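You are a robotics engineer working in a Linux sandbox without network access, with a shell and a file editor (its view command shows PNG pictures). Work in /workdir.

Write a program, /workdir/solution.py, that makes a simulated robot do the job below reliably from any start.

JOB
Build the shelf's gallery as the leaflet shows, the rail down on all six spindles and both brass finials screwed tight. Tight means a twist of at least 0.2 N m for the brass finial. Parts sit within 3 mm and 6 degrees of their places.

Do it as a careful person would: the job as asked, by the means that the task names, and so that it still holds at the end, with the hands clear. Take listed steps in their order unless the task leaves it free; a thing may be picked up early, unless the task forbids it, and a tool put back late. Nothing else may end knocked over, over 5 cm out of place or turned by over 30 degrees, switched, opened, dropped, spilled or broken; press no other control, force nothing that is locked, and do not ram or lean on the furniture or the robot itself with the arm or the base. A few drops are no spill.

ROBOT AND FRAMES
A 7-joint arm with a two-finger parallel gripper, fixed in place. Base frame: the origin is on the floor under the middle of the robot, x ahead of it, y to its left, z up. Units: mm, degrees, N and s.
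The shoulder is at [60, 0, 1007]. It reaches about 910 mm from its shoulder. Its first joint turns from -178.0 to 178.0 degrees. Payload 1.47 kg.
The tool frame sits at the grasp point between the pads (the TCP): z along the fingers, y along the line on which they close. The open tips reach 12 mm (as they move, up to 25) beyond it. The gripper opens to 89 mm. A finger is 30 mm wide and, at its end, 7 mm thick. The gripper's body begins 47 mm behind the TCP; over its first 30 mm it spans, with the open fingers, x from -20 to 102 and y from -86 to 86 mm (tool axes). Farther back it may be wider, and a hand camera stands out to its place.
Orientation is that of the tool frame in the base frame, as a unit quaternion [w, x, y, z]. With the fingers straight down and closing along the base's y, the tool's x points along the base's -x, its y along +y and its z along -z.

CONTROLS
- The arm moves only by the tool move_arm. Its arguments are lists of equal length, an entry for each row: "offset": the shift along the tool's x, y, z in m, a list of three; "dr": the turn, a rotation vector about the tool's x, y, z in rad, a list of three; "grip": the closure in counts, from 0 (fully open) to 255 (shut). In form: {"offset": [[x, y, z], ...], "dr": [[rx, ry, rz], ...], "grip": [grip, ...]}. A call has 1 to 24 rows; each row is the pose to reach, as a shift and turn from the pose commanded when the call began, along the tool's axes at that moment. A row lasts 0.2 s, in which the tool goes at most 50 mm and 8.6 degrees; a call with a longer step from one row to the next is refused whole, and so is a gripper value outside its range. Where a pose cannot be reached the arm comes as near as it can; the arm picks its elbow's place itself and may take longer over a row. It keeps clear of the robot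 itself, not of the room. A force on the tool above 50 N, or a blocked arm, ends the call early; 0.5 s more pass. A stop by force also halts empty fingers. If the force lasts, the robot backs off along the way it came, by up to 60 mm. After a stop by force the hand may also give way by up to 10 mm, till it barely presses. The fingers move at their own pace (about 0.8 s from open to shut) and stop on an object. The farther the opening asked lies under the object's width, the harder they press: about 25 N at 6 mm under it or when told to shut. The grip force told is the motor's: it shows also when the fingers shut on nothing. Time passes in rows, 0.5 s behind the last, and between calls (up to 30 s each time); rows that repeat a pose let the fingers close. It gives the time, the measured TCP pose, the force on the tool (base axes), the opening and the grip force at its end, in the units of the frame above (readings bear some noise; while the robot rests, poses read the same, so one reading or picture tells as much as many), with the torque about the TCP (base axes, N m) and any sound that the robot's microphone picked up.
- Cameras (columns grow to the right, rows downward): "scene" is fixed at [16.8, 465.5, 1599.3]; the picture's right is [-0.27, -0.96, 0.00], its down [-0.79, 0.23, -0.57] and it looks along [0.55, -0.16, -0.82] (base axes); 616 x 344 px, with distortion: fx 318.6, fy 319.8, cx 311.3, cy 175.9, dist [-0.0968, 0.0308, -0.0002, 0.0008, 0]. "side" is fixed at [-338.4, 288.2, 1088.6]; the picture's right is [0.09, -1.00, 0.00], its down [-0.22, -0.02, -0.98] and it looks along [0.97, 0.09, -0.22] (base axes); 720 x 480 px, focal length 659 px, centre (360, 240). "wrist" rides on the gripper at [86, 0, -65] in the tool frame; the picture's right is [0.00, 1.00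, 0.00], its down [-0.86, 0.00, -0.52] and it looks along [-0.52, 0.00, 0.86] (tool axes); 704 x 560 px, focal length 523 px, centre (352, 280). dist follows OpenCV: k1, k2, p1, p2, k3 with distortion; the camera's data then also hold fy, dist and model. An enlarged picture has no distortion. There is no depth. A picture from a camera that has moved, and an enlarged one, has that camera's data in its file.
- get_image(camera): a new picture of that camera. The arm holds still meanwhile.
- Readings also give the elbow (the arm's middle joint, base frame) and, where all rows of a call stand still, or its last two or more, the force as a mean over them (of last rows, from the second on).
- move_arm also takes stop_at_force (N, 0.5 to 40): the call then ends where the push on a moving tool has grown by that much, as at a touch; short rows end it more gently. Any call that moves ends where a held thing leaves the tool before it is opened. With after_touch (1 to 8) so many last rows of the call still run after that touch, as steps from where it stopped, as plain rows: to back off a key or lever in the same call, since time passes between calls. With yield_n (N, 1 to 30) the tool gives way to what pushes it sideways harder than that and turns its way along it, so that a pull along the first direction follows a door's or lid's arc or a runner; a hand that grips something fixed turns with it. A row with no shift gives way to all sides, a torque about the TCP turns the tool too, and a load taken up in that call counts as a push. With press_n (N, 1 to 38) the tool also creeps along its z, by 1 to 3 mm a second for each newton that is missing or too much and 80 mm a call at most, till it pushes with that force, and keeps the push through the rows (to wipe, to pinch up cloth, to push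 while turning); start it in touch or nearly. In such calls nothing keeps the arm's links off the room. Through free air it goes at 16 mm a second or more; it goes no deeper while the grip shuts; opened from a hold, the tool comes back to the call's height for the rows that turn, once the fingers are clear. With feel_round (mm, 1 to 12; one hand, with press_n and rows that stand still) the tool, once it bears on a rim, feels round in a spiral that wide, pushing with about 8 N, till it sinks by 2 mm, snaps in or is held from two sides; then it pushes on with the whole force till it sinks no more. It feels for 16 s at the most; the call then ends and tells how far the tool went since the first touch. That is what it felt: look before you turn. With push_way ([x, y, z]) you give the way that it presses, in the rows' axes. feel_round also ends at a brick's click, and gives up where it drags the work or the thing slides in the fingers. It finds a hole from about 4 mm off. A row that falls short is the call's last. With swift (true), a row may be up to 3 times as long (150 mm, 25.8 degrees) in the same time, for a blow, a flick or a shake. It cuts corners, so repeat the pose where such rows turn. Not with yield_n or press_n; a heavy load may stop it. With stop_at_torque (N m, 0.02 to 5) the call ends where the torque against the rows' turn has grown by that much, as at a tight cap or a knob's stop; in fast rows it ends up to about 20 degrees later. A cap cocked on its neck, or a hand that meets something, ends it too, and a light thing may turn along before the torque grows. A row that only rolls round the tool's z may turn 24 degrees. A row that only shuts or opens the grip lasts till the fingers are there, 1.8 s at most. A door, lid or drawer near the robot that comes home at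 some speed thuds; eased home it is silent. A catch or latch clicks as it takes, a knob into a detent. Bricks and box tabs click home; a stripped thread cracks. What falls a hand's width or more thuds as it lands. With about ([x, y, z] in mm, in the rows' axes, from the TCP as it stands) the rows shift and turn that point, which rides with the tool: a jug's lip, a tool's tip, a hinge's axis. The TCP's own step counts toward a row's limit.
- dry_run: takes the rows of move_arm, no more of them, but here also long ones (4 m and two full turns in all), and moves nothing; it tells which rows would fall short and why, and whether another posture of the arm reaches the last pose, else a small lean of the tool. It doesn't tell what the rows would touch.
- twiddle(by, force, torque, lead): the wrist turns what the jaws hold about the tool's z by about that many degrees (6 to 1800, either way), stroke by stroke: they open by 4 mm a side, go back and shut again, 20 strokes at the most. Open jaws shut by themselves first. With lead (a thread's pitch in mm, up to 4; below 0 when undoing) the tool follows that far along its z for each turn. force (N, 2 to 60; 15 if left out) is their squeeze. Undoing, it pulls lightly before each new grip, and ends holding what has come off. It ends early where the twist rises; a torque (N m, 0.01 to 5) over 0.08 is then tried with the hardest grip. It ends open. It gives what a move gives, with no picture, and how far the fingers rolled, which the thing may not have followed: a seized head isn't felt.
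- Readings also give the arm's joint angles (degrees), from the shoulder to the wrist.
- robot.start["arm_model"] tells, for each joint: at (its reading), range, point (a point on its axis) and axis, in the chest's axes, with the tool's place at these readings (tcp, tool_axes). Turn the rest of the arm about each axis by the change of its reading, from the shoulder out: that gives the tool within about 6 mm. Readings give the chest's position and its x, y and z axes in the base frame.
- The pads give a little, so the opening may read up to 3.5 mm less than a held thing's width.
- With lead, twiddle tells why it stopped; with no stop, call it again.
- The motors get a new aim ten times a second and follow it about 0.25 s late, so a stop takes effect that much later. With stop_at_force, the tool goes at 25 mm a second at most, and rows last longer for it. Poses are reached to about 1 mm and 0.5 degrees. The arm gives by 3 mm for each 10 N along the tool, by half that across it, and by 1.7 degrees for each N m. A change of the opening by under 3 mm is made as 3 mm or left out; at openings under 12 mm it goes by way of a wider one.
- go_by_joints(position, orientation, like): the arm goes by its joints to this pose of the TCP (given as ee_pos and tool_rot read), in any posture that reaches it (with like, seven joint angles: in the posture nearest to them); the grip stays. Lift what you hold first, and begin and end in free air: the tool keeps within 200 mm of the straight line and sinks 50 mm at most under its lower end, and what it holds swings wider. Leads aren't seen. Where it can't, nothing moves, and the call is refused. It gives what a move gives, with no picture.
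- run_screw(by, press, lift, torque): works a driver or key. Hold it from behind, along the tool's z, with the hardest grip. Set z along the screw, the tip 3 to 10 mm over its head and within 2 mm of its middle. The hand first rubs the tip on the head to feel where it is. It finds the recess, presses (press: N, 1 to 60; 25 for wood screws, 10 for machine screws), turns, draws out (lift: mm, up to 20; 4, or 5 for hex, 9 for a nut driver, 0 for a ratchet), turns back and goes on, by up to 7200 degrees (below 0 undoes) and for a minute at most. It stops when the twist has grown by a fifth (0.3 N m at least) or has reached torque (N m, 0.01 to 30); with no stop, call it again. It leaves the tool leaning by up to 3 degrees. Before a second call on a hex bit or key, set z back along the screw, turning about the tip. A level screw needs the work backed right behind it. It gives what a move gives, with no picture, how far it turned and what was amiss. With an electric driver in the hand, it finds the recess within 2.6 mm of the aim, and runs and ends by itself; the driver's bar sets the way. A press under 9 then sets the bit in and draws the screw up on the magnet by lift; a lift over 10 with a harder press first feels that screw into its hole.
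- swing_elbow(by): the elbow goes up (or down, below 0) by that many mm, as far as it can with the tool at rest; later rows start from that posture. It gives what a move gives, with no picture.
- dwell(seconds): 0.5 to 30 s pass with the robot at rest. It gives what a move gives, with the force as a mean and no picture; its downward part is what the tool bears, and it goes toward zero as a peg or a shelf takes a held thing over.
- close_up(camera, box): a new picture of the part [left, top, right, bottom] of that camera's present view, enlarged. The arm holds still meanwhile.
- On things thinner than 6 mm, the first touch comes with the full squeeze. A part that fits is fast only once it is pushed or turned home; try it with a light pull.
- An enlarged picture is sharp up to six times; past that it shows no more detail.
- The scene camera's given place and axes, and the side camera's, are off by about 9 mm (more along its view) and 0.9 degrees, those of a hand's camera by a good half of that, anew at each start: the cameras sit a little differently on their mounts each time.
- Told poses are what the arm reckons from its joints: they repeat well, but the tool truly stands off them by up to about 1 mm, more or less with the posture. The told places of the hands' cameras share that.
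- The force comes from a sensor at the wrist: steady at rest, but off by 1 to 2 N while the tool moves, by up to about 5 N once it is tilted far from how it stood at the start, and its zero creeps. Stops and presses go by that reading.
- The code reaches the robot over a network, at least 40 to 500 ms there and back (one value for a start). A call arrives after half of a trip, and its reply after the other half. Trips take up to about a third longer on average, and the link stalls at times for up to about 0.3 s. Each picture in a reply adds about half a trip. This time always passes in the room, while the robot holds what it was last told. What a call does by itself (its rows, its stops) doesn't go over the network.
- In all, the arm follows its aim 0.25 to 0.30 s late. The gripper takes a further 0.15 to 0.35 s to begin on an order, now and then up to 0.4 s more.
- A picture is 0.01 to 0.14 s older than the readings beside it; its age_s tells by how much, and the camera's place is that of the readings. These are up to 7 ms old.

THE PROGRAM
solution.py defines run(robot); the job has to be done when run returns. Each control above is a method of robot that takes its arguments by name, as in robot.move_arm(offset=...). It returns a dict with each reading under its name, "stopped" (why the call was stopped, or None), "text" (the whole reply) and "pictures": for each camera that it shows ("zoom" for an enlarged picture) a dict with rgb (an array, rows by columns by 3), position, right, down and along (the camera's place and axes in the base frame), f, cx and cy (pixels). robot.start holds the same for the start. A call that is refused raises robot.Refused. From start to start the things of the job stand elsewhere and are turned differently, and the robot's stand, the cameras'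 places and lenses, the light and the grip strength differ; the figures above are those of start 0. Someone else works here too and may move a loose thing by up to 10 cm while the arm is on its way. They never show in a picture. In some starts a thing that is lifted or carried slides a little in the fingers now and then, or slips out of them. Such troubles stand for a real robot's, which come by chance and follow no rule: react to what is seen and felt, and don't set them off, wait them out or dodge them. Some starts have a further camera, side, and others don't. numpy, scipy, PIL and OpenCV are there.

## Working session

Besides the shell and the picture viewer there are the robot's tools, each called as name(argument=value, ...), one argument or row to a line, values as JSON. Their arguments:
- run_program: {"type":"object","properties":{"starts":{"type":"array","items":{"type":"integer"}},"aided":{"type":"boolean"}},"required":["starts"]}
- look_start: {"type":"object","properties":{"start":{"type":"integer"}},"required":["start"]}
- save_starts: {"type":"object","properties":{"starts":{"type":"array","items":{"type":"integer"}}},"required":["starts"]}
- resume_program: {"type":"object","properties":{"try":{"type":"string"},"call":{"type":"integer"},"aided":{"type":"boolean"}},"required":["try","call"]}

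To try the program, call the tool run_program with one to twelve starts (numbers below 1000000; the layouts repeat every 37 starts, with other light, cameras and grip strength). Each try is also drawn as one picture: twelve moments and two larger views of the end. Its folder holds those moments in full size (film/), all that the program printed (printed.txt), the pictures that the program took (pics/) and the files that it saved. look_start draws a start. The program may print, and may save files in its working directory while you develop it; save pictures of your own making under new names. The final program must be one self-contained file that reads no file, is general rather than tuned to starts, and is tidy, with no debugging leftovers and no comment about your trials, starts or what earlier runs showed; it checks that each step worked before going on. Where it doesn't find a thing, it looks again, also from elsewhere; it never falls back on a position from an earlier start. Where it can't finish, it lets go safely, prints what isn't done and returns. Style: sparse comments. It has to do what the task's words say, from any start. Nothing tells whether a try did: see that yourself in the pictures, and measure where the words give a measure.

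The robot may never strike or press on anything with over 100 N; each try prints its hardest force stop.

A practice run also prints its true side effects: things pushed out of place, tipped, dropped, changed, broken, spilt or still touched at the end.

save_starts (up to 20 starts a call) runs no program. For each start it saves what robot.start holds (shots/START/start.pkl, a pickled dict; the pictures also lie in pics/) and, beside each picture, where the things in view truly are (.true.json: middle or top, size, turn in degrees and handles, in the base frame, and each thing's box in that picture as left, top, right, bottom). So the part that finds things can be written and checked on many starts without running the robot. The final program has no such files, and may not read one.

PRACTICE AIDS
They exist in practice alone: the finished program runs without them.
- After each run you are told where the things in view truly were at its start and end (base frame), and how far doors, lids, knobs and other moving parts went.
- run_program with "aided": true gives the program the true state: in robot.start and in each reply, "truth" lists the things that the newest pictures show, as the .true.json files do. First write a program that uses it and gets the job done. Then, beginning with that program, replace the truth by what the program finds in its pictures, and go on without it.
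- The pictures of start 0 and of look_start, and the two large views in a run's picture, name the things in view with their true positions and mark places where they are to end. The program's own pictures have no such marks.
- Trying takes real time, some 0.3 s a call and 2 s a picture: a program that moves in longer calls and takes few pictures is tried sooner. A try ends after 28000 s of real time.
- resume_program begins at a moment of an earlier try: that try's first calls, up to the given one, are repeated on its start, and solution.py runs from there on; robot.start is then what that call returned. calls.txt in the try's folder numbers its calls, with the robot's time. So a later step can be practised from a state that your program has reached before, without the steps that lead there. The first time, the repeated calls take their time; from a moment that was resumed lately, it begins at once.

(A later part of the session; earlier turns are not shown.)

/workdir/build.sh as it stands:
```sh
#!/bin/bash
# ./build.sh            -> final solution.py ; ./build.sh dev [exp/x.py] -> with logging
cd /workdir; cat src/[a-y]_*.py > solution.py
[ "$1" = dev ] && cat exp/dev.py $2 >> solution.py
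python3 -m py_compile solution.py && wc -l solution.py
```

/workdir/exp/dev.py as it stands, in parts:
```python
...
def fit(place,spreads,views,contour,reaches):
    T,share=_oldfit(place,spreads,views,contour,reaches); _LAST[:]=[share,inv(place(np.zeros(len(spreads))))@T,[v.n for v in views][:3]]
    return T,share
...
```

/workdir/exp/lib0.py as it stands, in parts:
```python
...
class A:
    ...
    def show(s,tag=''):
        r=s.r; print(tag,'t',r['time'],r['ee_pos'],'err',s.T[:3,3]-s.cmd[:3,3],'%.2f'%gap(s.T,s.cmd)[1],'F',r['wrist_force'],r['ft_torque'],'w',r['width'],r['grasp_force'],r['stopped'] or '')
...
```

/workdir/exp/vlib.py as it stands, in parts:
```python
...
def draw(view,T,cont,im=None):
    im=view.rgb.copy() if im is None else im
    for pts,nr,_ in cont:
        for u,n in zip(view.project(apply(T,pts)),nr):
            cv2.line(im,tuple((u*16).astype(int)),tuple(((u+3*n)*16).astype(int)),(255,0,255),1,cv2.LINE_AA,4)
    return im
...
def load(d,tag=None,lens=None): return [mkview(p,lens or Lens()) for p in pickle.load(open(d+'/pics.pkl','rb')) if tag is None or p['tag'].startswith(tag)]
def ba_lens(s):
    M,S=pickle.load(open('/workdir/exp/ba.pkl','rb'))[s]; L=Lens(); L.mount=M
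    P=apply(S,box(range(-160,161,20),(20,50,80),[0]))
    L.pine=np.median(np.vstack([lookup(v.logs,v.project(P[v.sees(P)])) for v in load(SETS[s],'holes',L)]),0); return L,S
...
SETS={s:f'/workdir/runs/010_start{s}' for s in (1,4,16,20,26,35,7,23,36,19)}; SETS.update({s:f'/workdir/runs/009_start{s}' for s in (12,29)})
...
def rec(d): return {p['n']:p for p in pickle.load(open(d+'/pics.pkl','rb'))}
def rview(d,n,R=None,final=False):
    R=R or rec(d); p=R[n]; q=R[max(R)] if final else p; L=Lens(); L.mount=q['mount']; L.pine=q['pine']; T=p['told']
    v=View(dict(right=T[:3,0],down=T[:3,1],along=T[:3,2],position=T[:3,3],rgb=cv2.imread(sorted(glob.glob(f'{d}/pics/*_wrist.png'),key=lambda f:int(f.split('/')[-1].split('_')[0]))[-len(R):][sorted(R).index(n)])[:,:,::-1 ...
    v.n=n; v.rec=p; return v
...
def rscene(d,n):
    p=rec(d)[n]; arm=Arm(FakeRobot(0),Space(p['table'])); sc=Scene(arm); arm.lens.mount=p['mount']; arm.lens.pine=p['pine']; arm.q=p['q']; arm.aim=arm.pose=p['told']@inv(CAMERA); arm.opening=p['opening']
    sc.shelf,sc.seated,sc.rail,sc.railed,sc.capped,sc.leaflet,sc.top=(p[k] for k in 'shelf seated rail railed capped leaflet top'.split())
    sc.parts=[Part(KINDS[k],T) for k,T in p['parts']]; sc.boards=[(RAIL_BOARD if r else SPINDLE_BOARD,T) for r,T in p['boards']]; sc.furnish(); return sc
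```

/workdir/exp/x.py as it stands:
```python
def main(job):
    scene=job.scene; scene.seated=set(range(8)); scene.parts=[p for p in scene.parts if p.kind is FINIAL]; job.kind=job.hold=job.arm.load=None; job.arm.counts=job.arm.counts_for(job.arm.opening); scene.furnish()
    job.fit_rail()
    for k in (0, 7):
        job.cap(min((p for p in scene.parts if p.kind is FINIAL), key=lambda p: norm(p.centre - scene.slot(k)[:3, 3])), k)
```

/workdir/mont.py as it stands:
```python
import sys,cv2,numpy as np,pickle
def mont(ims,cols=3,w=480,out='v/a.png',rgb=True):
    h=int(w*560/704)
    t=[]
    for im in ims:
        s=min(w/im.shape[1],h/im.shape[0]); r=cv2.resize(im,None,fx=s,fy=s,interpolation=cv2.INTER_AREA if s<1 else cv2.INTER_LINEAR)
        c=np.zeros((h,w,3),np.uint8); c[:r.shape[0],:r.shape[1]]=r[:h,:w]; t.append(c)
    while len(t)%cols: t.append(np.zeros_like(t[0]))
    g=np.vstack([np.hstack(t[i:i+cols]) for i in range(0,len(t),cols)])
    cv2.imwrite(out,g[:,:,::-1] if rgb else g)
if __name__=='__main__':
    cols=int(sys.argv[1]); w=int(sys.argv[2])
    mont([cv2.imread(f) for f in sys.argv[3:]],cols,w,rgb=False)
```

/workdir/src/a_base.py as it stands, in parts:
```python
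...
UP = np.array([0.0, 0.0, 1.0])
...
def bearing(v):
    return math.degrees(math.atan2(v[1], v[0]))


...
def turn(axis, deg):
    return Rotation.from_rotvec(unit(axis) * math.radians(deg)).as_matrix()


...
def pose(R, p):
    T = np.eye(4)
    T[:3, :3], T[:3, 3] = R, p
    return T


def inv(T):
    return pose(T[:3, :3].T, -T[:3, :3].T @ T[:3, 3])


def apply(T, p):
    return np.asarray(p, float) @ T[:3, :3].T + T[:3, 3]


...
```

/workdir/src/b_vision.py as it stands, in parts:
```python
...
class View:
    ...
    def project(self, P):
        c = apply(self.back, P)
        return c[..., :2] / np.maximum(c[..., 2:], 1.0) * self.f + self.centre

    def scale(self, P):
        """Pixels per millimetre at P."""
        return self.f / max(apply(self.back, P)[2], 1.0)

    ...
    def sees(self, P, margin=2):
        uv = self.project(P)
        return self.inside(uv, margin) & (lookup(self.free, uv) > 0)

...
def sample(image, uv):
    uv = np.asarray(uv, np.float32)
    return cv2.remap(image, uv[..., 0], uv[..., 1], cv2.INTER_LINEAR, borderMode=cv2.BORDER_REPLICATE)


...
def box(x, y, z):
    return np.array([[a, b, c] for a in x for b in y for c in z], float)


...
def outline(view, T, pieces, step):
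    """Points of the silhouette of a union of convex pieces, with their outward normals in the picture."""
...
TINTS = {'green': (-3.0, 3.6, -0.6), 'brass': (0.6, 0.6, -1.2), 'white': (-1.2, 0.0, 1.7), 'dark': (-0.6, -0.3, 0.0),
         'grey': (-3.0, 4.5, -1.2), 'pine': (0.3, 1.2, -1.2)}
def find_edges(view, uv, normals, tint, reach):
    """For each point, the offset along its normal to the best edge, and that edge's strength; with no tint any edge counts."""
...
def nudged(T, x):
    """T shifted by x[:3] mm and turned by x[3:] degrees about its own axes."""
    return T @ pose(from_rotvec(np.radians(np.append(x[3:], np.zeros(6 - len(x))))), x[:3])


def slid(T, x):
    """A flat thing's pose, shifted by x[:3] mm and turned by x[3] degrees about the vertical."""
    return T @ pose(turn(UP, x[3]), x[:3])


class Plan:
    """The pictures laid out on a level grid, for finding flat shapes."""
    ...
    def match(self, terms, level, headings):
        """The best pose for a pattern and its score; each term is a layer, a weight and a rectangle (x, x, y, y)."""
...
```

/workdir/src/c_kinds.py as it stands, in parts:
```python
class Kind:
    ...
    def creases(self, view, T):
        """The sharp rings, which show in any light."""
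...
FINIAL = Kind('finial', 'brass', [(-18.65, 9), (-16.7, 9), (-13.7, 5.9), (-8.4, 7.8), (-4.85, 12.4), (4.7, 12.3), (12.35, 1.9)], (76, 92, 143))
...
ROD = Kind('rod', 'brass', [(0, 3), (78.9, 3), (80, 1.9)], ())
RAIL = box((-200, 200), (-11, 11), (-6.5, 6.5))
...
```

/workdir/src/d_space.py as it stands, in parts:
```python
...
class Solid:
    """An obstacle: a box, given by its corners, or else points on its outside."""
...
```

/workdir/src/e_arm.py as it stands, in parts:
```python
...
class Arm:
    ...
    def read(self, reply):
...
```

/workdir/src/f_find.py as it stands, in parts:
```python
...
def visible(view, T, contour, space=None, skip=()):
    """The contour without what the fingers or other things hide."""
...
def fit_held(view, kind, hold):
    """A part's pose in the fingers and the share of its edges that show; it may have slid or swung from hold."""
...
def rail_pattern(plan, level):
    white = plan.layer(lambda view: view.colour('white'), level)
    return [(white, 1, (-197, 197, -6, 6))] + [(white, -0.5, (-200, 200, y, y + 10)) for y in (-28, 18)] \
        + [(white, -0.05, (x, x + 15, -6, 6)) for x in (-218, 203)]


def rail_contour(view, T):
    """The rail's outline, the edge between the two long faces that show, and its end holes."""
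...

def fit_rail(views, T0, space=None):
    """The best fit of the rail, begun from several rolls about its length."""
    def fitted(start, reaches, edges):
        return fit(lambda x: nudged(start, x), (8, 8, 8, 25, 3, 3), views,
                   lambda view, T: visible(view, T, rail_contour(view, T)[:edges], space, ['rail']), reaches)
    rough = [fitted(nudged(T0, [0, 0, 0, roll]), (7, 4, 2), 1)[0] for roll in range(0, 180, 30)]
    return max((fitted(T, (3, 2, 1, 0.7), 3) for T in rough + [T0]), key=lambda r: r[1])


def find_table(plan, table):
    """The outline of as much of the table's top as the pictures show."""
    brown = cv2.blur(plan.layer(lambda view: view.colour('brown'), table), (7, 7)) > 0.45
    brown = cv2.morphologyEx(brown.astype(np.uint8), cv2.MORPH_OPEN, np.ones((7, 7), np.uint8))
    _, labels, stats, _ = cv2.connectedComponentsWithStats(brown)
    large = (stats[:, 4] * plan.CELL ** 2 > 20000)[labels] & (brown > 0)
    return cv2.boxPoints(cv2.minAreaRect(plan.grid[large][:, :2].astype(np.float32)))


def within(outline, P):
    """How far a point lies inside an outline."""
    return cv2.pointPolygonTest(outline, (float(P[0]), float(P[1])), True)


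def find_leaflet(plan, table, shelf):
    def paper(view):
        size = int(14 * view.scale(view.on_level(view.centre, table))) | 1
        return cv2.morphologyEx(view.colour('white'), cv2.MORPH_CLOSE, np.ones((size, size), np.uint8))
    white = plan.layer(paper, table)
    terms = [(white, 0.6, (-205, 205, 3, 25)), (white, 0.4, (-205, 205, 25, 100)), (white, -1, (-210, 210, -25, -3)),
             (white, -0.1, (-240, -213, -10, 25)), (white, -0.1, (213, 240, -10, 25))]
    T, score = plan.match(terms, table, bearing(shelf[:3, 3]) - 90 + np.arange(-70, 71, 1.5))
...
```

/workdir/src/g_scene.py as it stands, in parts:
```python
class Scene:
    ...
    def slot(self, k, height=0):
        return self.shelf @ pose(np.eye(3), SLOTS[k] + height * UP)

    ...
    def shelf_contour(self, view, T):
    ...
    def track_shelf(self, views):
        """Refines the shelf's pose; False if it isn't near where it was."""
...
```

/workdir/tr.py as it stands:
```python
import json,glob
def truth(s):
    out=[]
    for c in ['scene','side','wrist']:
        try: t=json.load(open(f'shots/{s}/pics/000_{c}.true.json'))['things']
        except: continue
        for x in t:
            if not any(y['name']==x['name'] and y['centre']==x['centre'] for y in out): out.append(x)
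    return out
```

View /workdir/v/a.png

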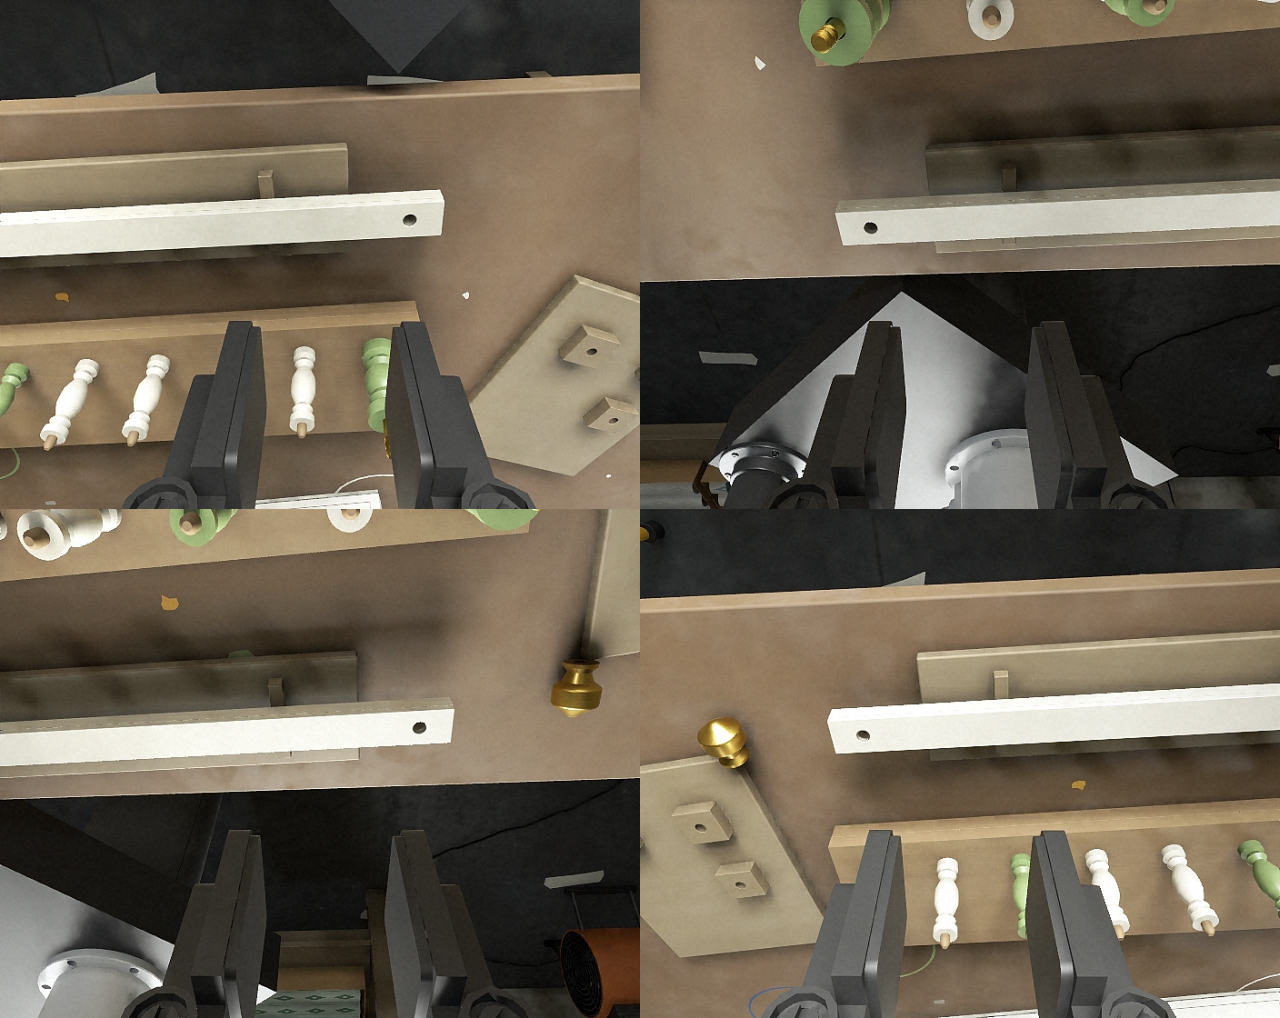

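```bash
cd /workdir && cat > /tmp/a.py <<'E'
exec(open('exp/vlib.py').read())
d='runs/016_start9'; R=rec(d); vs=[rview(d,n,R) for n in sorted(R)]
T0=R[203]['rail']
def fitted(start, reaches, edges):
    return fit(lambda x: nudged(start, x), (8, 8, 8, 25, 3, 3), vs,
                   lambda view, T: visible(view, T, rail_contour(view, T)[:edges]), reaches)
def roll(T): return np.degrees(np.arctan2(T[2,1],T[2,2]))
for r in range(0,180,15):
    t=time.time()
    S=nudged(T0,[0,0,0,r]); A,sa=fitted(S,(7,4,2),1); B,sb=fitted(A,(3,2,1,.7),3)
    print(r,'%.0f'%roll(S),'%.0f %.2f'%(roll(A),sa),A[:3,3],'%.0f %.2f'%(roll(B),sb),B[:3,3],'%.2f'%(time.time()-t))
Tt=pose(turn(UP,-44),[340,144,763.5]); B,sb=fitted(Tt,(3,2,1,.7),3); print(roll(B),sb,B[:3,3])
for v in vs:
    pts,nr,_=visible(v,B,rail_contour(v,B))[0]
    uv=v.project(apply(B,pts))
    for side in (1,-1):
        k=(pts[:,1]*side>10)&(abs(pts[:,0])<190)
        t=np.arange(-14,15,2.)
        prof=sample(v.logs,uv[k][:,None]+t[None,:,None]*nr[k][:,None]).mean(0)
        print(side,(prof@TINTS['white']).round(2)); print('   ',prof[:,1].round(2))
E
python3 /tmp/a.py
```

```text
0 134 137 0.78 [336.97 143.46 766.1 ] 138 0.52 [337.17 143.61 766.46] 0.06
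15 149 137 0.78 [336.98 143.46 766.1 ] 138 0.52 [337.23 143.55 766.46] 0.06
30 164 137 0.78 [336.97 143.46 766.1 ] 138 0.52 [337.23 143.55 766.46] 0.06
45 179 106 0.94 [337.04 143.62 765.19] 106 0.69 [337.28 143.39 765.19] 0.06
60 -166 -169 0.58 [336.78 143.79 765.77] -177 0.55 [336.93 143.67 765.51] 0.07
75 -151 -167 0.55 [337.53 142.04 766.99] -176 0.61 [333.99 143.45 768.66] 0.07
90 -136 -167 0.90 [336.88 141.08 768.88] -175 0.61 [336.74 140.82 768.66] 0.07
105 -121 -105 0.36 [338.71 144.16 768.07] -106 0.30 [337.11 145.36 768.71] 0.06
120 -106 -40 0.50 [334.92 141.41 761.48] -40 0.36 [334.8  141.17 761.06] 0.06
135 -91 -74 0.94 [337.3  143.36 765.19] -74 0.69 [337.31 143.36 765.19] 0.06
150 -76 -74 0.94 [337.3  143.36 765.19] -74 0.69 [337.31 143.36 765.19] 0.06
165 -61 -74 0.94 [337.36 143.31 765.19] -74 0.69 [337.31 143.36 765.19] 0.06
0.3802659288171011 0.9217821782178218 [338.29 144.97 762.49]
1 [2.59 2.6  2.6  2.6  2.6  2.6  2.61 2.26 1.65 1.69 1.7  1.7  1.71 1.71 1.51]
    [5.44 5.45 5.45 5.45 5.45 5.45 5.46 4.93 4.24 4.3  4.32 4.34 4.36 4.34 4.09]
-1 [2.66 2.7  2.67 2.67 2.67 2.66 2.67 2.3  1.82 1.85 1.87 1.89 1.9  1.91 1.92]
    [5.49 5.54 5.53 5.53 5.53 5.52 5.52 5.04 4.55 4.6  4.64 4.68 4.72 4.75 4.78]
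1 [2.51 2.2  2.17 2.15 2.13 2.12 2.14 2.03 1.89 1.92 1.91 1.9  1.88 1.84 1.8 ]
    [5.3  4.95 4.93 4.92 4.89 4.87 4.87 4.65 4.36 4.38 4.4  4.42 4.41 4.4  4.37]
-1 [2.57 2.58 2.59 2.59 2.59 2.59 2.59 2.35 2.1  2.1  2.11 2.12 2.12 2.18 2.06]
    [5.36 5.38 5.39 5.39 5.39 5.39 5.4  5.13 4.9  4.92 4.93 4.95 4.96 5.02 4.86]
1 [2.66 2.28 2.18 2.17 2.14 2.13 2.15 2.07 1.95 1.97 1.96 1.93 1.9  1.86 1.82]
    [5.5  5.12 5.07 5.06 5.03 5.03 5.02 4.81 4.52 4.53 4.54 4.54 4.53 4.5  4.47]
-1 [2.68 2.7  2.7  2.7  2.7  2.7  2.7  2.5  2.24 2.24 2.25 2.25 2.26 2.31 2.16]
    [5.52 5.53 5.54 5.54 5.54 5.54 5.54 5.32 5.11 5.13 5.14 5.15 5.16 5.21 5.02]
1 [2.67 2.67 2.67 2.67 2.67 2.67 2.68 2.22 1.62 1.66 1.67 1.69 1.7  1.71 1.53]
    [5.5  5.5  5.5  5.5  5.5  5.5  5.5  4.87 4.3  4.34 4.36 4.37 4.39 4.39 4.16]
-1 [2.71 2.76 2.76 2.75 2.75 2.75 2.75 2.5  1.93 1.93 1.94 1.95 1.96 1.96 1.97]
    [5.52 5.57 5.56 5.56 5.56 5.56 5.56 5.26 4.72 4.76 4.78 4.81 4.84 4.87 4.89]
```

```bash
cd /workdir && python3 - <<'E'
import re
s=open('src/f_find.py').read()
a=s.index('def fit_rail('); b=s.index('def find_table')
s=s[:a]+'''def fit_rail(views, T0, space=None):
    """The rail's pose near T0, whatever its roll, and the share of its edges that show."""
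    def fitted(start, reaches, edges):
        return fit(lambda x: nudged(start, x), (8, 8, 8, 25, 3, 3), views,
                   lambda view, T: visible(view, T, rail_contour(view, T)[:edges], space, ['rail']), reaches)

    rough = fitted(T0, (7, 4, 2), 1)[0]
    span = np.arange(-24, 24.1, 0.5)
    grid = apply(rough, box(np.arange(-190, 191, 10), span, span)).reshape(39, len(span) ** 2, 3)
    sections = []
    for view in views:
        uv = view.project(grid)[view.sees(grid[:, len(span) ** 2 // 2], 20)]
        if len(uv) > 4:
            slope = np.hypot(*np.gradient(view.logs.mean(2)))
            edges = np.sqrt(sample(slope, uv)).sum(0).reshape(len(span), -1)
            sections.append((edges - cv2.blur(edges, (11, 11)), apply(inv(rough), view.eye)))
    shifts = box([0], span[26:-26], span[26:-26])
    rated = []
    for roll in range(0, 180, 5):
        corners = RAIL[:4] @ turn([1, 0, 0], roll).T
        score = np.zeros(len(shifts))
        for edges, eye in sections:
            for corner in sorted(corners, key=lambda c: -c[1:] @ eye[1:])[:3]:
                score += sample(edges, ((shifts + corner)[None, :, :0:-1] + 24) * 2)[0]
        rated.append((score.max(), nudged(rough, [*shifts[score.argmax()], roll])))
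    starts = [T0, rough] + [T for _, T in sorted(rated, key=lambda r: -r[0])[:10]]
    return max((fitted(T, (2, 1.2, 0.8, 0.7), 3) for T in starts), key=lambda r: r[1])


'''+s[b:]
open('src/f_find.py','w').write(s)
E
cat > /tmp/a.py <<'E'
exec(open('exp/vlib.py').read())
d='runs/016_start9'; R=rec(d); vs=[rview(d,n,R) for n in sorted(R)]
T0=R[203]['rail']
def roll(T): return np.degrees(np.arctan2(T[2,1],T[2,2]))
for r in range(0,180,30):
    t=time.time()
    S=nudged(T0,[0,0,0,r]); B,sb=fit_rail(vs,S)
    print(r,'%.0f %.2f'%(roll(B),sb),B[:3,3],'%.2f'%(time.time()-t))
for s in SETS:
    L,S=ba_lens(s); vs=load(SETS[s],'survey',L) or load(SETS[s],None,L)[:9]
    t=time.time()
    plan=Plan(vs,740); rough=max((plan.match(rail_pattern(plan, z), z, range(180)) for z in (750,768)), key=lambda m: m[1])
    B,sb=fit_rail(vs,rough[0]); tr=[x for x in truth(s) if x['name']=='gallery rail'][0]
    print(s,len(vs),'%.0f %.2f'%(roll(B),sb),B[:3,3]-tr['centre'],'pitch %.1f'%np.degrees(np.arcsin(B[2,0])),tr['tilt'],'%.2f'%(time.time()-t), end=' | ')
    vs=load(SETS[s],'rail',L)
    if vs:
        B,sb=fit_rail(vs,B); print(len(vs),'%.0f %.2f'%(roll(B),sb),B[:3,3]-tr['centre'])
    else: print()
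E
python3 /tmp/a.py
```

```text
0 180 0.93 [338.29 144.97 762.49] 0.77
30 180 0.93 [338.29 144.97 762.49] 0.78
60 -0 0.93 [338.29 144.97 762.49] 0.78
90 -0 0.93 [338.29 144.97 762.49] 0.77
120 -0 0.93 [338.29 144.97 762.49] 0.79
150 -0 0.93 [338.29 144.97 762.49] 0.77
1 9 4 0.86 [-2.09 -0.69  0.62] pitch -0.0 0 2.70 | 4 -0 0.77 [-0.92 -0.07 -0.39]
4 9 28 0.97 [-0.45 -1.27 -0.17] pitch -0.1 26 3.16 | 4 26 0.91 [-0.01 -0.83  0.59]
16 9 179 0.92 [ 0.34 -0.27  0.93] pitch -0.2 0 2.59 | 3 179 0.96 [-0.05 -0.01 -0.32]
20 9 1 0.81 [-1.17 -1.27  1.04] pitch -2.5 3 2.75 | 4 -1 0.89 [ 0.12 -0.93  0.21]
26 9 1 0.93 [ 0.49 -2.24 -0.58] pitch 4.2 4 2.54 | 4 -1 0.87 [ 0.28 -1.18  0.26]
35 9 179 0.94 [-0.11  1.24  1.  ] pitch -0.2 0 2.66 | 4 179 0.94 [-0.16  0.88 -0.22]
7 9 1 0.87 [-1.1   0.74 -0.43] pitch 0.1 0 2.46 | 3 -1 0.94 [-0.74  0.64 -0.22]
23 9 150 0.98 [-0.25 -0.29  0.25] pitch -2.4 30 2.56 | 4 149 0.93 [-0.05 -0.39 -0.42]
36 9 -0 0.95 [ 0.83 -1.33  1.8 ] pitch -0.0 180 2.61 | 4 0 0.99 [ 1.03 -1.01  0.55]
19 9 5 0.83 [-1.3   0.85  0.71] pitch 0.1 0 2.77 | 4 -1 0.83 [-0.99  0.14 -0.21]
12 5 90 0.97 [-0.45  2.3  -0.56] pitch 0.1 90 1.86 | 4 90 0.91 [-0.23  1.25  0.19]
29 5 2 0.89 [ 0.42 -0.98 -1.05] pitch -0.2 180 2.05 | 4 0 0.92 [ 0.85 -0.86 -0.17]
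```

```bash
cd /workdir && python3 resume.py 013_start9 196 exp/x.py 201
```

```text
1835 solution.py
```

resume_program(
  try="013_start9",
  call=201,
  aided=true,
)

```text
start 9: the program ran to its end; ended at 775 s after 106 calls; force stops 0; side effects: none; picture: runs/018_start9/film.png
truly, at the start (base frame, mm): pine shelf board middle [456.0, 241.0, 791.0], turned -43.0 degrees; white gallery spindle middle [171.0, 519.0, 787.0], turned -68.0 degrees; green gallery spindle middle [197.0, 455.0, 787.0], turned -68.0 degrees; white gallery spindle middle [227.0, 542.0, 787.0], turned -68.0 degrees; gallery post middle [174.0, 341.0, 768.0], turned 123.0 degrees; white gallery spindle middle [613.0, -17.0, 787.0], turned -37.0 degrees; green gallery spindle middle [669.0, -60.0, 787.0], turned -37.0 degrees; white gallery spindle middle [649.0, 31.0, 787.0], turned -37.0 degrees; gallery post middle [747.0, 68.0, 777.0], turned 114.0 degrees; gallery rail middle [340.0, 144.0, 763.0], turned -44.0 degrees; brass finial middle [110.0, 492.0, 752.0], turned -180.0 degrees; brass finial middle [541.0, -38.0, 752.0], turned 44.0 degrees; baluster board middle [674.0, 5.0, 749.0], turned -37.0 degrees; rail board middle [340.0, 144.0, 748.0], turned -44.0 degrees
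truly, at the end (base frame, mm): pine shelf board middle [452.0, 242.0, 791.0], turned -42.0 degrees; white gallery spindle middle [409.0, 234.0, 790.0], turned -92.0 degrees; green gallery spindle middle [371.0, 269.0, 790.0], turned -109.0 degrees; white gallery spindle middle [333.0, 304.0, 790.0], turned -154.0 degrees; gallery post middle [295.0, 339.0, 790.0], turned 111.0 degrees; white gallery spindle middle [448.0, 199.0, 790.0], turned -5.0 degrees; green gallery spindle middle [486.0, 164.0, 790.0], turned -20.0 degrees; white gallery spindle middle [524.0, 128.0, 790.0], turned -22.0 degrees; gallery post middle [563.0, 94.0, 790.0], turned 115.0 degrees; gallery rail middle [429.0, 216.0, 825.0], turned -43.0 degrees; brass finial middle [294.0, 339.0, 847.0], turned -101.0 degrees; brass finial middle [569.0, 313.0, 754.0], turned -157.0 degrees; baluster board middle [674.0, 6.0, 749.0], turned -37.0 degrees; rail board middle [340.0, 144.0, 748.0], turned -44.0 degrees; shelf leaflet middle [676.0, 456.0, 873.0], turned -37.0 degrees
```

```bash
cd /workdir && W=330 ./lg 018_start9
```

```text
> fit_rail
> inspect_rail
< inspect_rail None T[338.3 145.  762.5] z[-0. -0.  1.]share 0.59 d [-0.28  0.08 -0.09] r [-0.34 -0.   -0.01] [203, 205, 207] 12s
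< rail_grasp (52.24 G(psi0 lean0 x0 open36.0 w22))  
#210 2  p [393.9  24.9 936.9] F [-0.6 -0.7  0. ] w 36.0 
hover fit share 1.00 d [-0.    0.15 -0.03] r [-0.02 -0.04  0.04] [213]
#214 1  p [337.7 145.  838.8] F [-0.6 -0.4  0.2] w 36.0 
#215 17 {'sf': 4.0} p [338.5 144.9 783. ] F [-0.4 -0.4 -0.1] w 36.0 
#216 2  p [338.5 144.9 783.1] F [-0.4 -0.1  0. ] w 22.0 
#217 7  p [338.1 144.6 838.9] F [ 0.1  0.  -1. ] w 22.0 
< track_shelf True share 1.00 d [-0.   -0.36 -0.  ] r [ 0.    0.   -0.13] [220] 
#221 1  p [428.7 217.1 877.5] F [-0.7 -0.2 -0.5] w 22.0 
#222 23 {'sf': 8} p [429.1 216.9 845.1] F [-1.6 -1.3  4.5] w 22.0 
#223 2  p [429.1 216.9 845.1] F [-0.2 -0.7  0.1] w 29.3 
#224 4  p [428.2 216.6 898.1] F [-0.6 -0.1 -0.3] w 29.3 
> cap finial@[109.9 492.4 752. ]/75 0
> stand_finial finial@[109.9 492.4 752. ]/75 0
< inspect finial@[110.3 492.2 752.3]/77 share 0.76 d [-0.01  0.01  0.03] r [-0.01  0.09 -0.  ] [226, 228] 6s
< grasp (80.95 G(psi-42 lean35 x-6 open38.8 w25))  
#229 2  p [128.3 507.5 883. ] F [-0.1 -0.6 -0.3] w 38.3 
hover fit share 0.92 d [ 0.01  0.08 -0.17] r [-0.18 -1.22  0.  ] [232]
#233 1  p [115.9 492.  825.6] F [-0.3 -0.6 -0.4] w 38.3 
#234 17 {'sf': 4.0} p [115.7 492.1 770.3] F [-0.1 -0.7 -0.2] w 38.3 
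#235 2  p [115.9 492.2 770.6] F [ 0.  -0.4  0.1] w 24.9 
#236 7  p [116.  491.8 825.1] F [-0.5 -0.5 -1.2] w 24.9 
> set_down list15 True
< measure_hold False still 0.57 moved 0.76 d [-0.16  0.02 -0.24] r 0.1 free [0.64 0.06 1.25] 1.9 v240 
#241 1  p [100.7 434.1 798.1] F [-0.3 -0.4 -1.4] w 24.9 
#242 14 {'sf': 2.5} p [100.9 434.  769.7] F [-0.3 -0.3 -0.7] w 24.9 stopped in row 11: TOUCH
#243 2  p [100.8 434.  769.7] F [-0.3 -0.1 -1.1] w 31.6 
#244 4  p [100.3 433.5 824.5] F [-0.6 -0.1 -0.8] w 31.6 
< set_down finial@[101.1 418.1 758.9]/10  11s
< inspect finial@[100.  422.1 758. ]/2 share 0.80 d [0.06 0.04 0.01] r [-0.4   0.36 -0.  ] [246, 248] 4s
< grasp (12.89 G(psi0 lean0 x0 open38.8 w25))  
< stand_finial (finial@[100.  422.1 758. ]/0 G(psi0 lean0 x0 open38.8 w25))  35s
#249 2  p [128.  413.7 885.4] F [-0.3 -0.2 -0.3] w 38.3 
hover fit share 0.85 d [ 0.22 -0.26 -0.6 ] r [-1.52  1.27  0.  ] [252]
#253 1  p [ 99.8 421.9 829.1] F [-0.3 -0.7 -0.4] w 38.3 
#254 17 {'sf': 4.0} p [100.3 421.7 773.6] F [-0.5 -1.1  0.2] w 38.3 
#255 2  p [100.3 421.6 773.7] F [-0.6 -1.   0.4] w 24.9 
#256 7  p [100.6 421.6 828.2] F [-0.2 -0.5 -0.9] w 24.9 
< measure_hold False still 0.82 moved 0.85 d [0.25 0.25 0.49] r -0.1 free [0.18 0.28 0.53] -0.5 v259 
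< track_shelf True share 0.83 d [-0.52 -0.66 -0.49] r [ 0.    0.   -0.14] [259] 
#260 1  p [293.  339.7 893.2] F [-0.1 -0.9 -1. ] w 24.9 
#261 11 {'sf': 3} p [293.4 339.6 871.8] F [-1.3 -0.5 -4.3] w 24.9 stopped in row 9: TOUCH
#262 twiddle  {'by': 1080, 'force': 15, 'torque': 0.3, 'lead': 1} p [293.5 339.3 871.1] F [-0.6 -0.1 -0.1] w 37.7  mean force: [-0.67, -0.21, -0.12] ft_torque: [0.01, -0.06, 0.02] fingers rolled: 1060.0 strokes: 7
#263 twiddle  {'by': 1080, 'force': 15, 'torque': 0.3, 'lead': 1} p [293.4 339.8 868.7] F [-0.2 -0.3  0.3] w 37.7  mean force: [-0.09, -0.19, 0.25] ft_torque: [0.05, 0.0, 0.0] fingers rolled: 900.0 strokes: 6
#264 twiddle  {'by': 1080, 'force': 15, 'torque': 0.3, 'lead': 1} p [293.8 339.6 867.5] F [ 0.  -0.3 -0.2] w 37.7 the twist at the wrist rose to the torque asked for mean force: [-0.14, -0.27, -0.18] ft_torque: [0.04, 0.02, 0.01] fingers rolled: 575.0 strokes: 8 stopped: the twist at the wrist rose to the torque asked for
#265 2  p [293.8 339.6 867.6] F [ 0.  -0.3 -0.3] w 31.6 
#266 4  p [294.1 339.5 923.4] F [-0.1  0.  -0.2] w 31.6 
> cap finial@[538.3 -38.3 752.6]/77 7
> stand_finial finial@[538.3 -38.3 752.6]/77 7
< inspect finial@[538.3 -38.6 752.4]/77 share 0.86 d [-0.01 -0.    0.01] r [-0.04 -0.11  0.  ] [268, 270] 7s
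< grasp (88.47 G(psi-48 lean29 x-6 open38.8 w25))  5s
#271 2  p [563.7 -51.1 883. ] F [ 0.  -0.5  0. ] w 38.3 
hover fit share 0.85 d [-0.49  0.05 -0.18] r [ 0.41 -1.08  0.  ] [274]
#275 1  p [535.5 -41.4 826.2] F [-0.7 -0.2  0.6] w 38.3 
#276 16 {'sf': 4.0} p [535.8 -40.8 771.1] F [-0.6 -0.1  0.3] w 38.3 
#277 2  p [536.  -40.8 771.5] F [-0.6 -0.3  0.7] w 24.9 
#278 7  p [535.7 -41.1 826.9] F [-0.5  0.  -0.4] w 24.9 
> set_down list15 True
< measure_hold False still 0.69 moved 0.79 d [-0.06 -0.18 -0.66] r -0.0 free [-0.05  0.16 -0.54] -1.5 v283 
#284 1  p [100.8 433.7 798.8] F [-0.5 -0.2 -0.7] w 24.9 
#285 14 {'sf': 2.5} p [100.7 433.6 770.9] F [-0.1  0.   0.3] w 24.9 stopped in row 11: TOUCH
#286 2  p [100.7 433.6 770.9] F [-0.2  0.2  0. ] w 31.6 
#287 4  p [100.8 433.5 825.4] F [-0.3 -0.5 -0.5] w 31.6 
< set_down finial@[101.  418.2 759.6]/10  16s
< inspect finial@[ 99.9 422.5 757.8]/2 share 0.78 d [ 0.06  0.05 -0.01] r [-0.78  0.46  0.  ] [289, 291] 4s
< grasp (8.84 G(psi0 lean0 x0 open38.8 w25))  
< stand_finial (finial@[ 99.9 422.5 757.8]/0 G(psi0 lean0 x0 open38.8 w25))  47s
#292 2  p [128.2 414.  885.8] F [-0.6 -0.5  0.3] w 38.3 
hover fit share 0.86 d [ 0.07 -0.36 -0.63] r [-1.27  1.21  0.  ] [295]
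#296 1  p [100.3 422.3 829.1] F [-0.2 -0.2  0.2] w 38.3 
#297 17 {'sf': 4.0} p [100.6 422.3 773.4] F [-0.4 -0.3  0.5] w 38.3 
#298 2  p [100.6 422.4 773.6] F [-0.2 -0.3  0.7] w 24.9 
#299 7  p [100.3 421.9 828.6] F [-0.4 -0.8 -0.8] w 24.9 
< measure_hold False still 0.84 moved 0.90 d [0.39 0.54 0.48] r -0.7 free [0.74 0.56 0.46] 1.1 v302 
< track_shelf True share 0.57 d [-2.52 -0.18  0.07] r [0.  0.  0.4] [302] 
#303 1  p [561.2  95.5 894.1] F [-0.5 -0.4 -0.3] w 24.9 
#304 11 {'sf': 3} p [561.7  95.1 875. ] F [ 0.  -1.   0.5] w 24.9 stopped in row 10: TOUCH
#305 twiddle  {'by': 1080, 'force': 15, 'torque': 0.3, 'lead': 1} p [560.8  96.  871.9] F [-0.2 -0.3  0.1] w 0.0 the grip shut on nothing mean force: [-0.22, -0.41, 0.1] ft_torque: [0.04, -0.01, 0.01] heard: thud fingers rolled: 170.0 strokes: 2 stopped: the grip shut on nothing
#306 2  p [560.8  96.  871.9] F [-0.2 -0.6  0.1] w 31.9 
#307 4  p [561.3  96.2 927.7] F [-0.6 -0.6 -0.3] w 31.9 
END calls 307 pics 22 real 551 cpu 16
```

View /workdir/runs/018_start9/film.png

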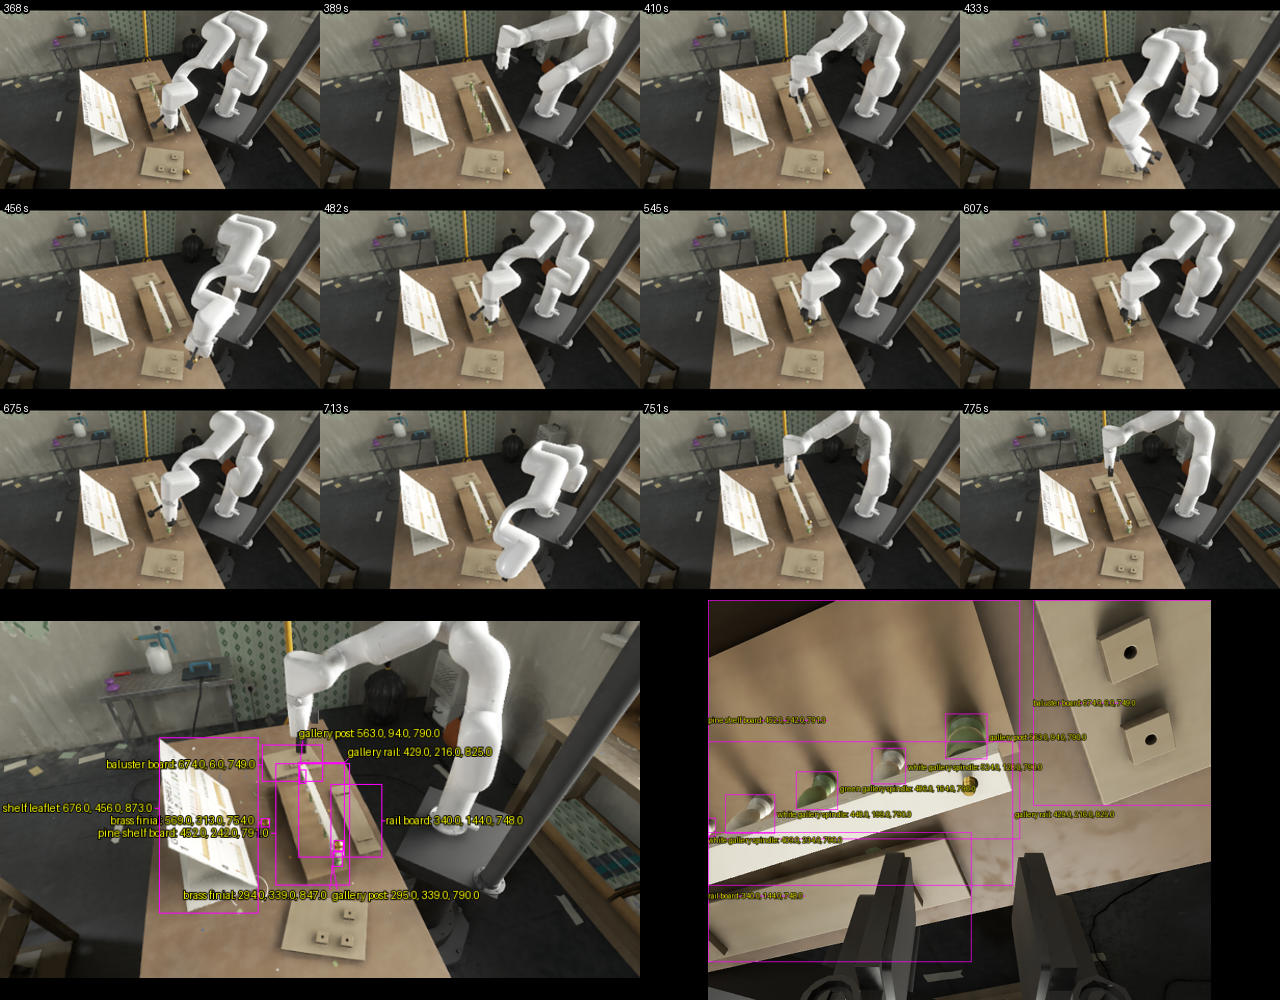

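```bash
cd /workdir && cat > /tmp/a.py <<'E'
exec(open('exp/vlib.py').read())
d='runs/018_start9'; R=rec(d)
ims=[]
for n in (259,302):
    v=rview(d,n,R); sc=rscene(d,n); sc.space.solids['held']=Solid(v.tool@R[n]['hold'],FINIAL.points)
    ims.append(draw(v,sc.shelf,sc.shelf_contour(v,sc.shelf)))
ims+= [rview(d,n,R).rgb for n in (213,220)]
mont(ims,2,704)
print([t for t in R[302]['truth'] if 'fin' in t['name']])
E
python3 /tmp/a.py; grep -n "twiddle" -A3 runs/018_start9/calls.txt | cut -c1-300 | head -20
```

```text
[{'name': 'brass finial', 'centre': [294.0, 339.0, 847.0], 'size': [25.0, 25.0, 31.0], 'yaw': -101.0, 'tilt': 0, 'foot_top_z': [832.0, 863.0]}, {'name': 'brass finial', 'centre': [562.0, 91.0, 878.0], 'size': [25.0, 25.0, 31.0], 'yaw': 21.0, 'tilt': 0, 'foot_top_z': [863.0, 894.0]}]
262:262 545.1 s twiddle
263:263 606.6 s twiddle
264:264 675.3 s twiddle
265-265 676.7 s move_arm
266-266 678.2 s move_arm
267-267 681.0 s go_by_joints
--
305:305 771.9 s twiddle
306-306 773.6 s move_arm
307-307 775.2 s move_arm
```

View /workdir/v/a.png

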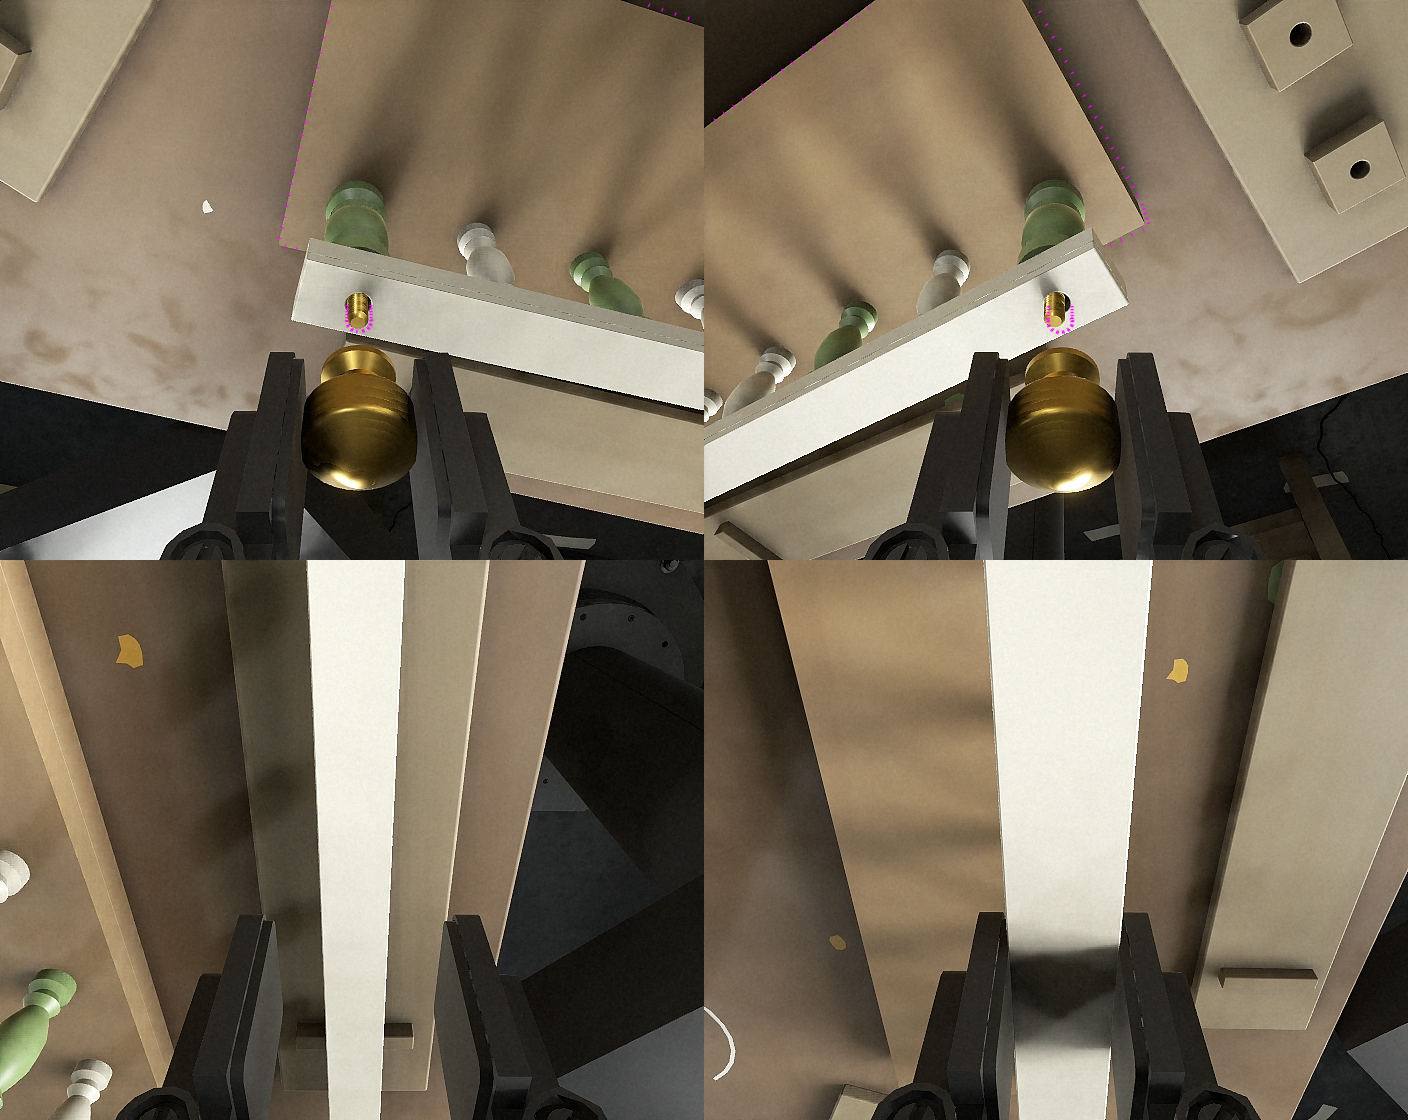

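```bash
cd /workdir && cat > /tmp/a.py <<'E'
exec(open('exp/vlib.py').read())
print([t for t in truth(9) if 'pine' in t['name']])
for d in ('runs/013_start9','runs/018_start9'):
    R=rec(d); last=None
    for n in sorted(R):
        t=[(x['centre'],x['yaw']) for x in (R[n]['truth'] or []) if 'pine' in x['name']]
        S=R[n]['shelf']
        cur=(t, None if S is None else (apply(S,[0,36,0]).round(1).tolist(), round(bearing(S[:3,0]),2)))
        if cur!=last: print(n,cur)
        last=cur
d='runs/018_start9'; R=rec(d)
for n in (259,302):
    v=rview(d,n,R); sc=rscene(d,n); T=sc.shelf
    for pts,nr,tint in sc.shelf_contour(v,T):
        if len(pts):
            off,st=find_edges(v,v.project(apply(T,pts)),nr,tint,12)
            print(n,tint); print(np.column_stack([pts,off/v.scale(apply(T,pts.mean(0))),st])[::4].T.round(1))
E
python3 /tmp/a.py
```

```text
[{'name': 'pine shelf board', 'centre': [456.0, 241.0, 791.0], 'size': [420.0, 120.0, 102.0], 'yaw': -43.0, 'tilt': 0, 'foot_top_z': [740.0, 842.0], 'box': [265, 136, 335, 253]}]
3 ([([456.0, 241.0, 791.0], -43.0)], None)
5 ([([456.0, 241.0, 791.0], -43.0)], ([406.4, 187.5, 762.0], 138.0))
23 ([([456.0, 241.0, 791.0], -43.0)], ([405.1, 190.4, 762.0], 136.5))
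33 ([([456.0, 241.0, 791.0], -43.0)], ([455.0, 242.9, 761.2], -42.45))
54 ([([456.0, 241.0, 791.0], -43.0)], ([454.8, 242.9, 762.3], -42.42))
76 ([([456.0, 241.0, 791.0], -43.0)], ([454.6, 241.7, 761.9], -42.76))
98 ([([455.0, 241.0, 791.0], -43.0)], ([454.2, 242.5, 761.4], -42.37))
120 ([([455.0, 241.0, 791.0], -43.0)], ([454.0, 242.3, 761.2], -42.37))
141 ([([455.0, 241.0, 791.0], -43.0)], ([454.1, 242.7, 761.4], -42.36))
162 ([([455.0, 241.0, 791.0], -43.0)], ([454.0, 242.6, 761.3], -42.39))
184 ([([454.0, 242.0, 791.0], -43.0)], ([452.9, 243.2, 761.6], -42.48))
203 ([([454.0, 242.0, 791.0], -43.0)], ([452.6, 243.1, 761.3], -42.59))
203 ([([454.0, 242.0, 791.0], -43.0)], ([452.9, 243.2, 761.6], -42.48))
226 ([([454.0, 242.0, 791.0], -43.0)], ([452.7, 242.9, 761.2], -42.61))
268 ([([452.0, 242.0, 791.0], -42.0)], ([452.0, 242.7, 760.7], -42.75))
259 pine
[[-202.5 -210.  -210.  -210.  -210.  -210.   -92.5]
 [ -24.   -11.5    8.5   28.5   48.5   68.5   96. ]
 [   0.     0.     0.     0.     0.     0.     0. ]
 [   0.7    0.5    0.6    0.6    0.6    0.8   -0.9]
 [   0.2    0.2    0.2    0.2    0.2    0.2    0.4]]
259 brass
[[-179.  -183.2 -184.9 -179.1 -179.1 -181.4 -179.2]
 [   0.    -2.7   -0.8    0.8    0.8   -2.9    1.2]
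 [  78.9   78.9   75.6   71.    77.    78.9   78.9]
 [  -0.5   -0.3    0.3    0.5   -0.3   -0.3   -0.4]
 [   0.7    0.6    0.9    0.7    0.9    0.6    0.8]]
302 pine
[[207.5  87.5 107.5 127.5 147.5 210.  210.  210.  210.  210.  210. ]
 [-24.   96.   96.   96.   96.   65.5  45.5  25.5   5.5 -14.5 -24. ]
 [  0.    0.    0.    0.    0.  -22.  -22.  -22.  -22.  -22.  -11.5]
 [ -0.8   0.7   0.8   1.1   1.3  -3.3  -2.9  -2.7  -2.5  -2.2  -1.6]
 [  0.1   0.6   0.7   0.7   0.7   0.3   0.3   0.3   0.3   0.3   0.2]]
302 brass
[[184.1 179.2 179.4 184.6 184.6 182.6 179.1]
 [ -2.1  -1.1   1.5  -1.5  -1.5  -2.9   0.7]
 [ 78.9  78.9  75.6  71.   77.   78.9  78.9]
 [ -2.1  -0.7   1.7  -1.8  -1.7  -2.1   0.6]
 [  0.7   0.5   0.8   0.7   1.    0.8   0.5]]
```

```bash
cd /workdir && cat > /tmp/a.py <<'E'
exec(open('exp/vlib.py').read())
d='runs/018_start9'; R=rec(d); ims=[]
for n,k in ((259,0),(302,7)):
    v=rview(d,n,R); sc=rscene(d,n); T=sc.shelf
    hold,_=fit_held(v,FINIAL,R[n]['hold'])
    sc.space.solids['held']=Solid(v.tool@hold,FINIAL.points)
    print('before',sc.slot(k)[:3,3]); sc.track_shelf([v]); print('after',sc.slot(k)[:3,3],sc.q)
    S=sc.slot(k); S[2,3]=R[n]['table']+22
    def cont(view,T):
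        p,nr=outline(view,T,ROD.pieces,1.0); return [(p[p[:,2]>71],nr[p[:,2]>71],'brass')]
    for sz in (0.01,1):
        L,sh=fit(lambda x:slid(S,[*x,0]),(3,3,sz),[v],cont,(3,1.5,.7,.5)); print('local',L[:3,3],sh)
    print('held foot',apply(v.tool@hold,[0,0,FINIAL.foot]),'tool',v.tool[:3,3], 'cam',v.eye)
    im=draw(v,L,cont(v,L)); im=draw(v,v.tool@hold,FINIAL.creases(v,v.tool@hold),im)
    ims.append(cv2.resize(im[270:500,240:470],None,fx=3,fy=3,interpolation=cv2.INTER_CUBIC))
mont(ims,2,800)
E
python3 /tmp/a.py
```

```text
before [294.42 339.58 761.23]
after [293.88 339.76 760.74] 0.8301886792452831
local [294.4  340.19 761.24] 0.8947368421052632
local [294.37 340.12 761.14] 0.8947368421052632
held foot [294.1  339.58 862.05] tool [294.21 339.54 896.48] cam [332.86 415.41 959.3 ]
before [561.19  92.7  760.74]
after [560.09  95.22 761.3 ] 0.5735294117647058
local [562.33  94.82 761.24] 1.0
local [562.23  94.79 761.09] 0.9736842105263158
held foot [560.85  92.05 861.71] tool [561.72  92.19 896.31] cam [642.78 118.1  959.2 ]
```

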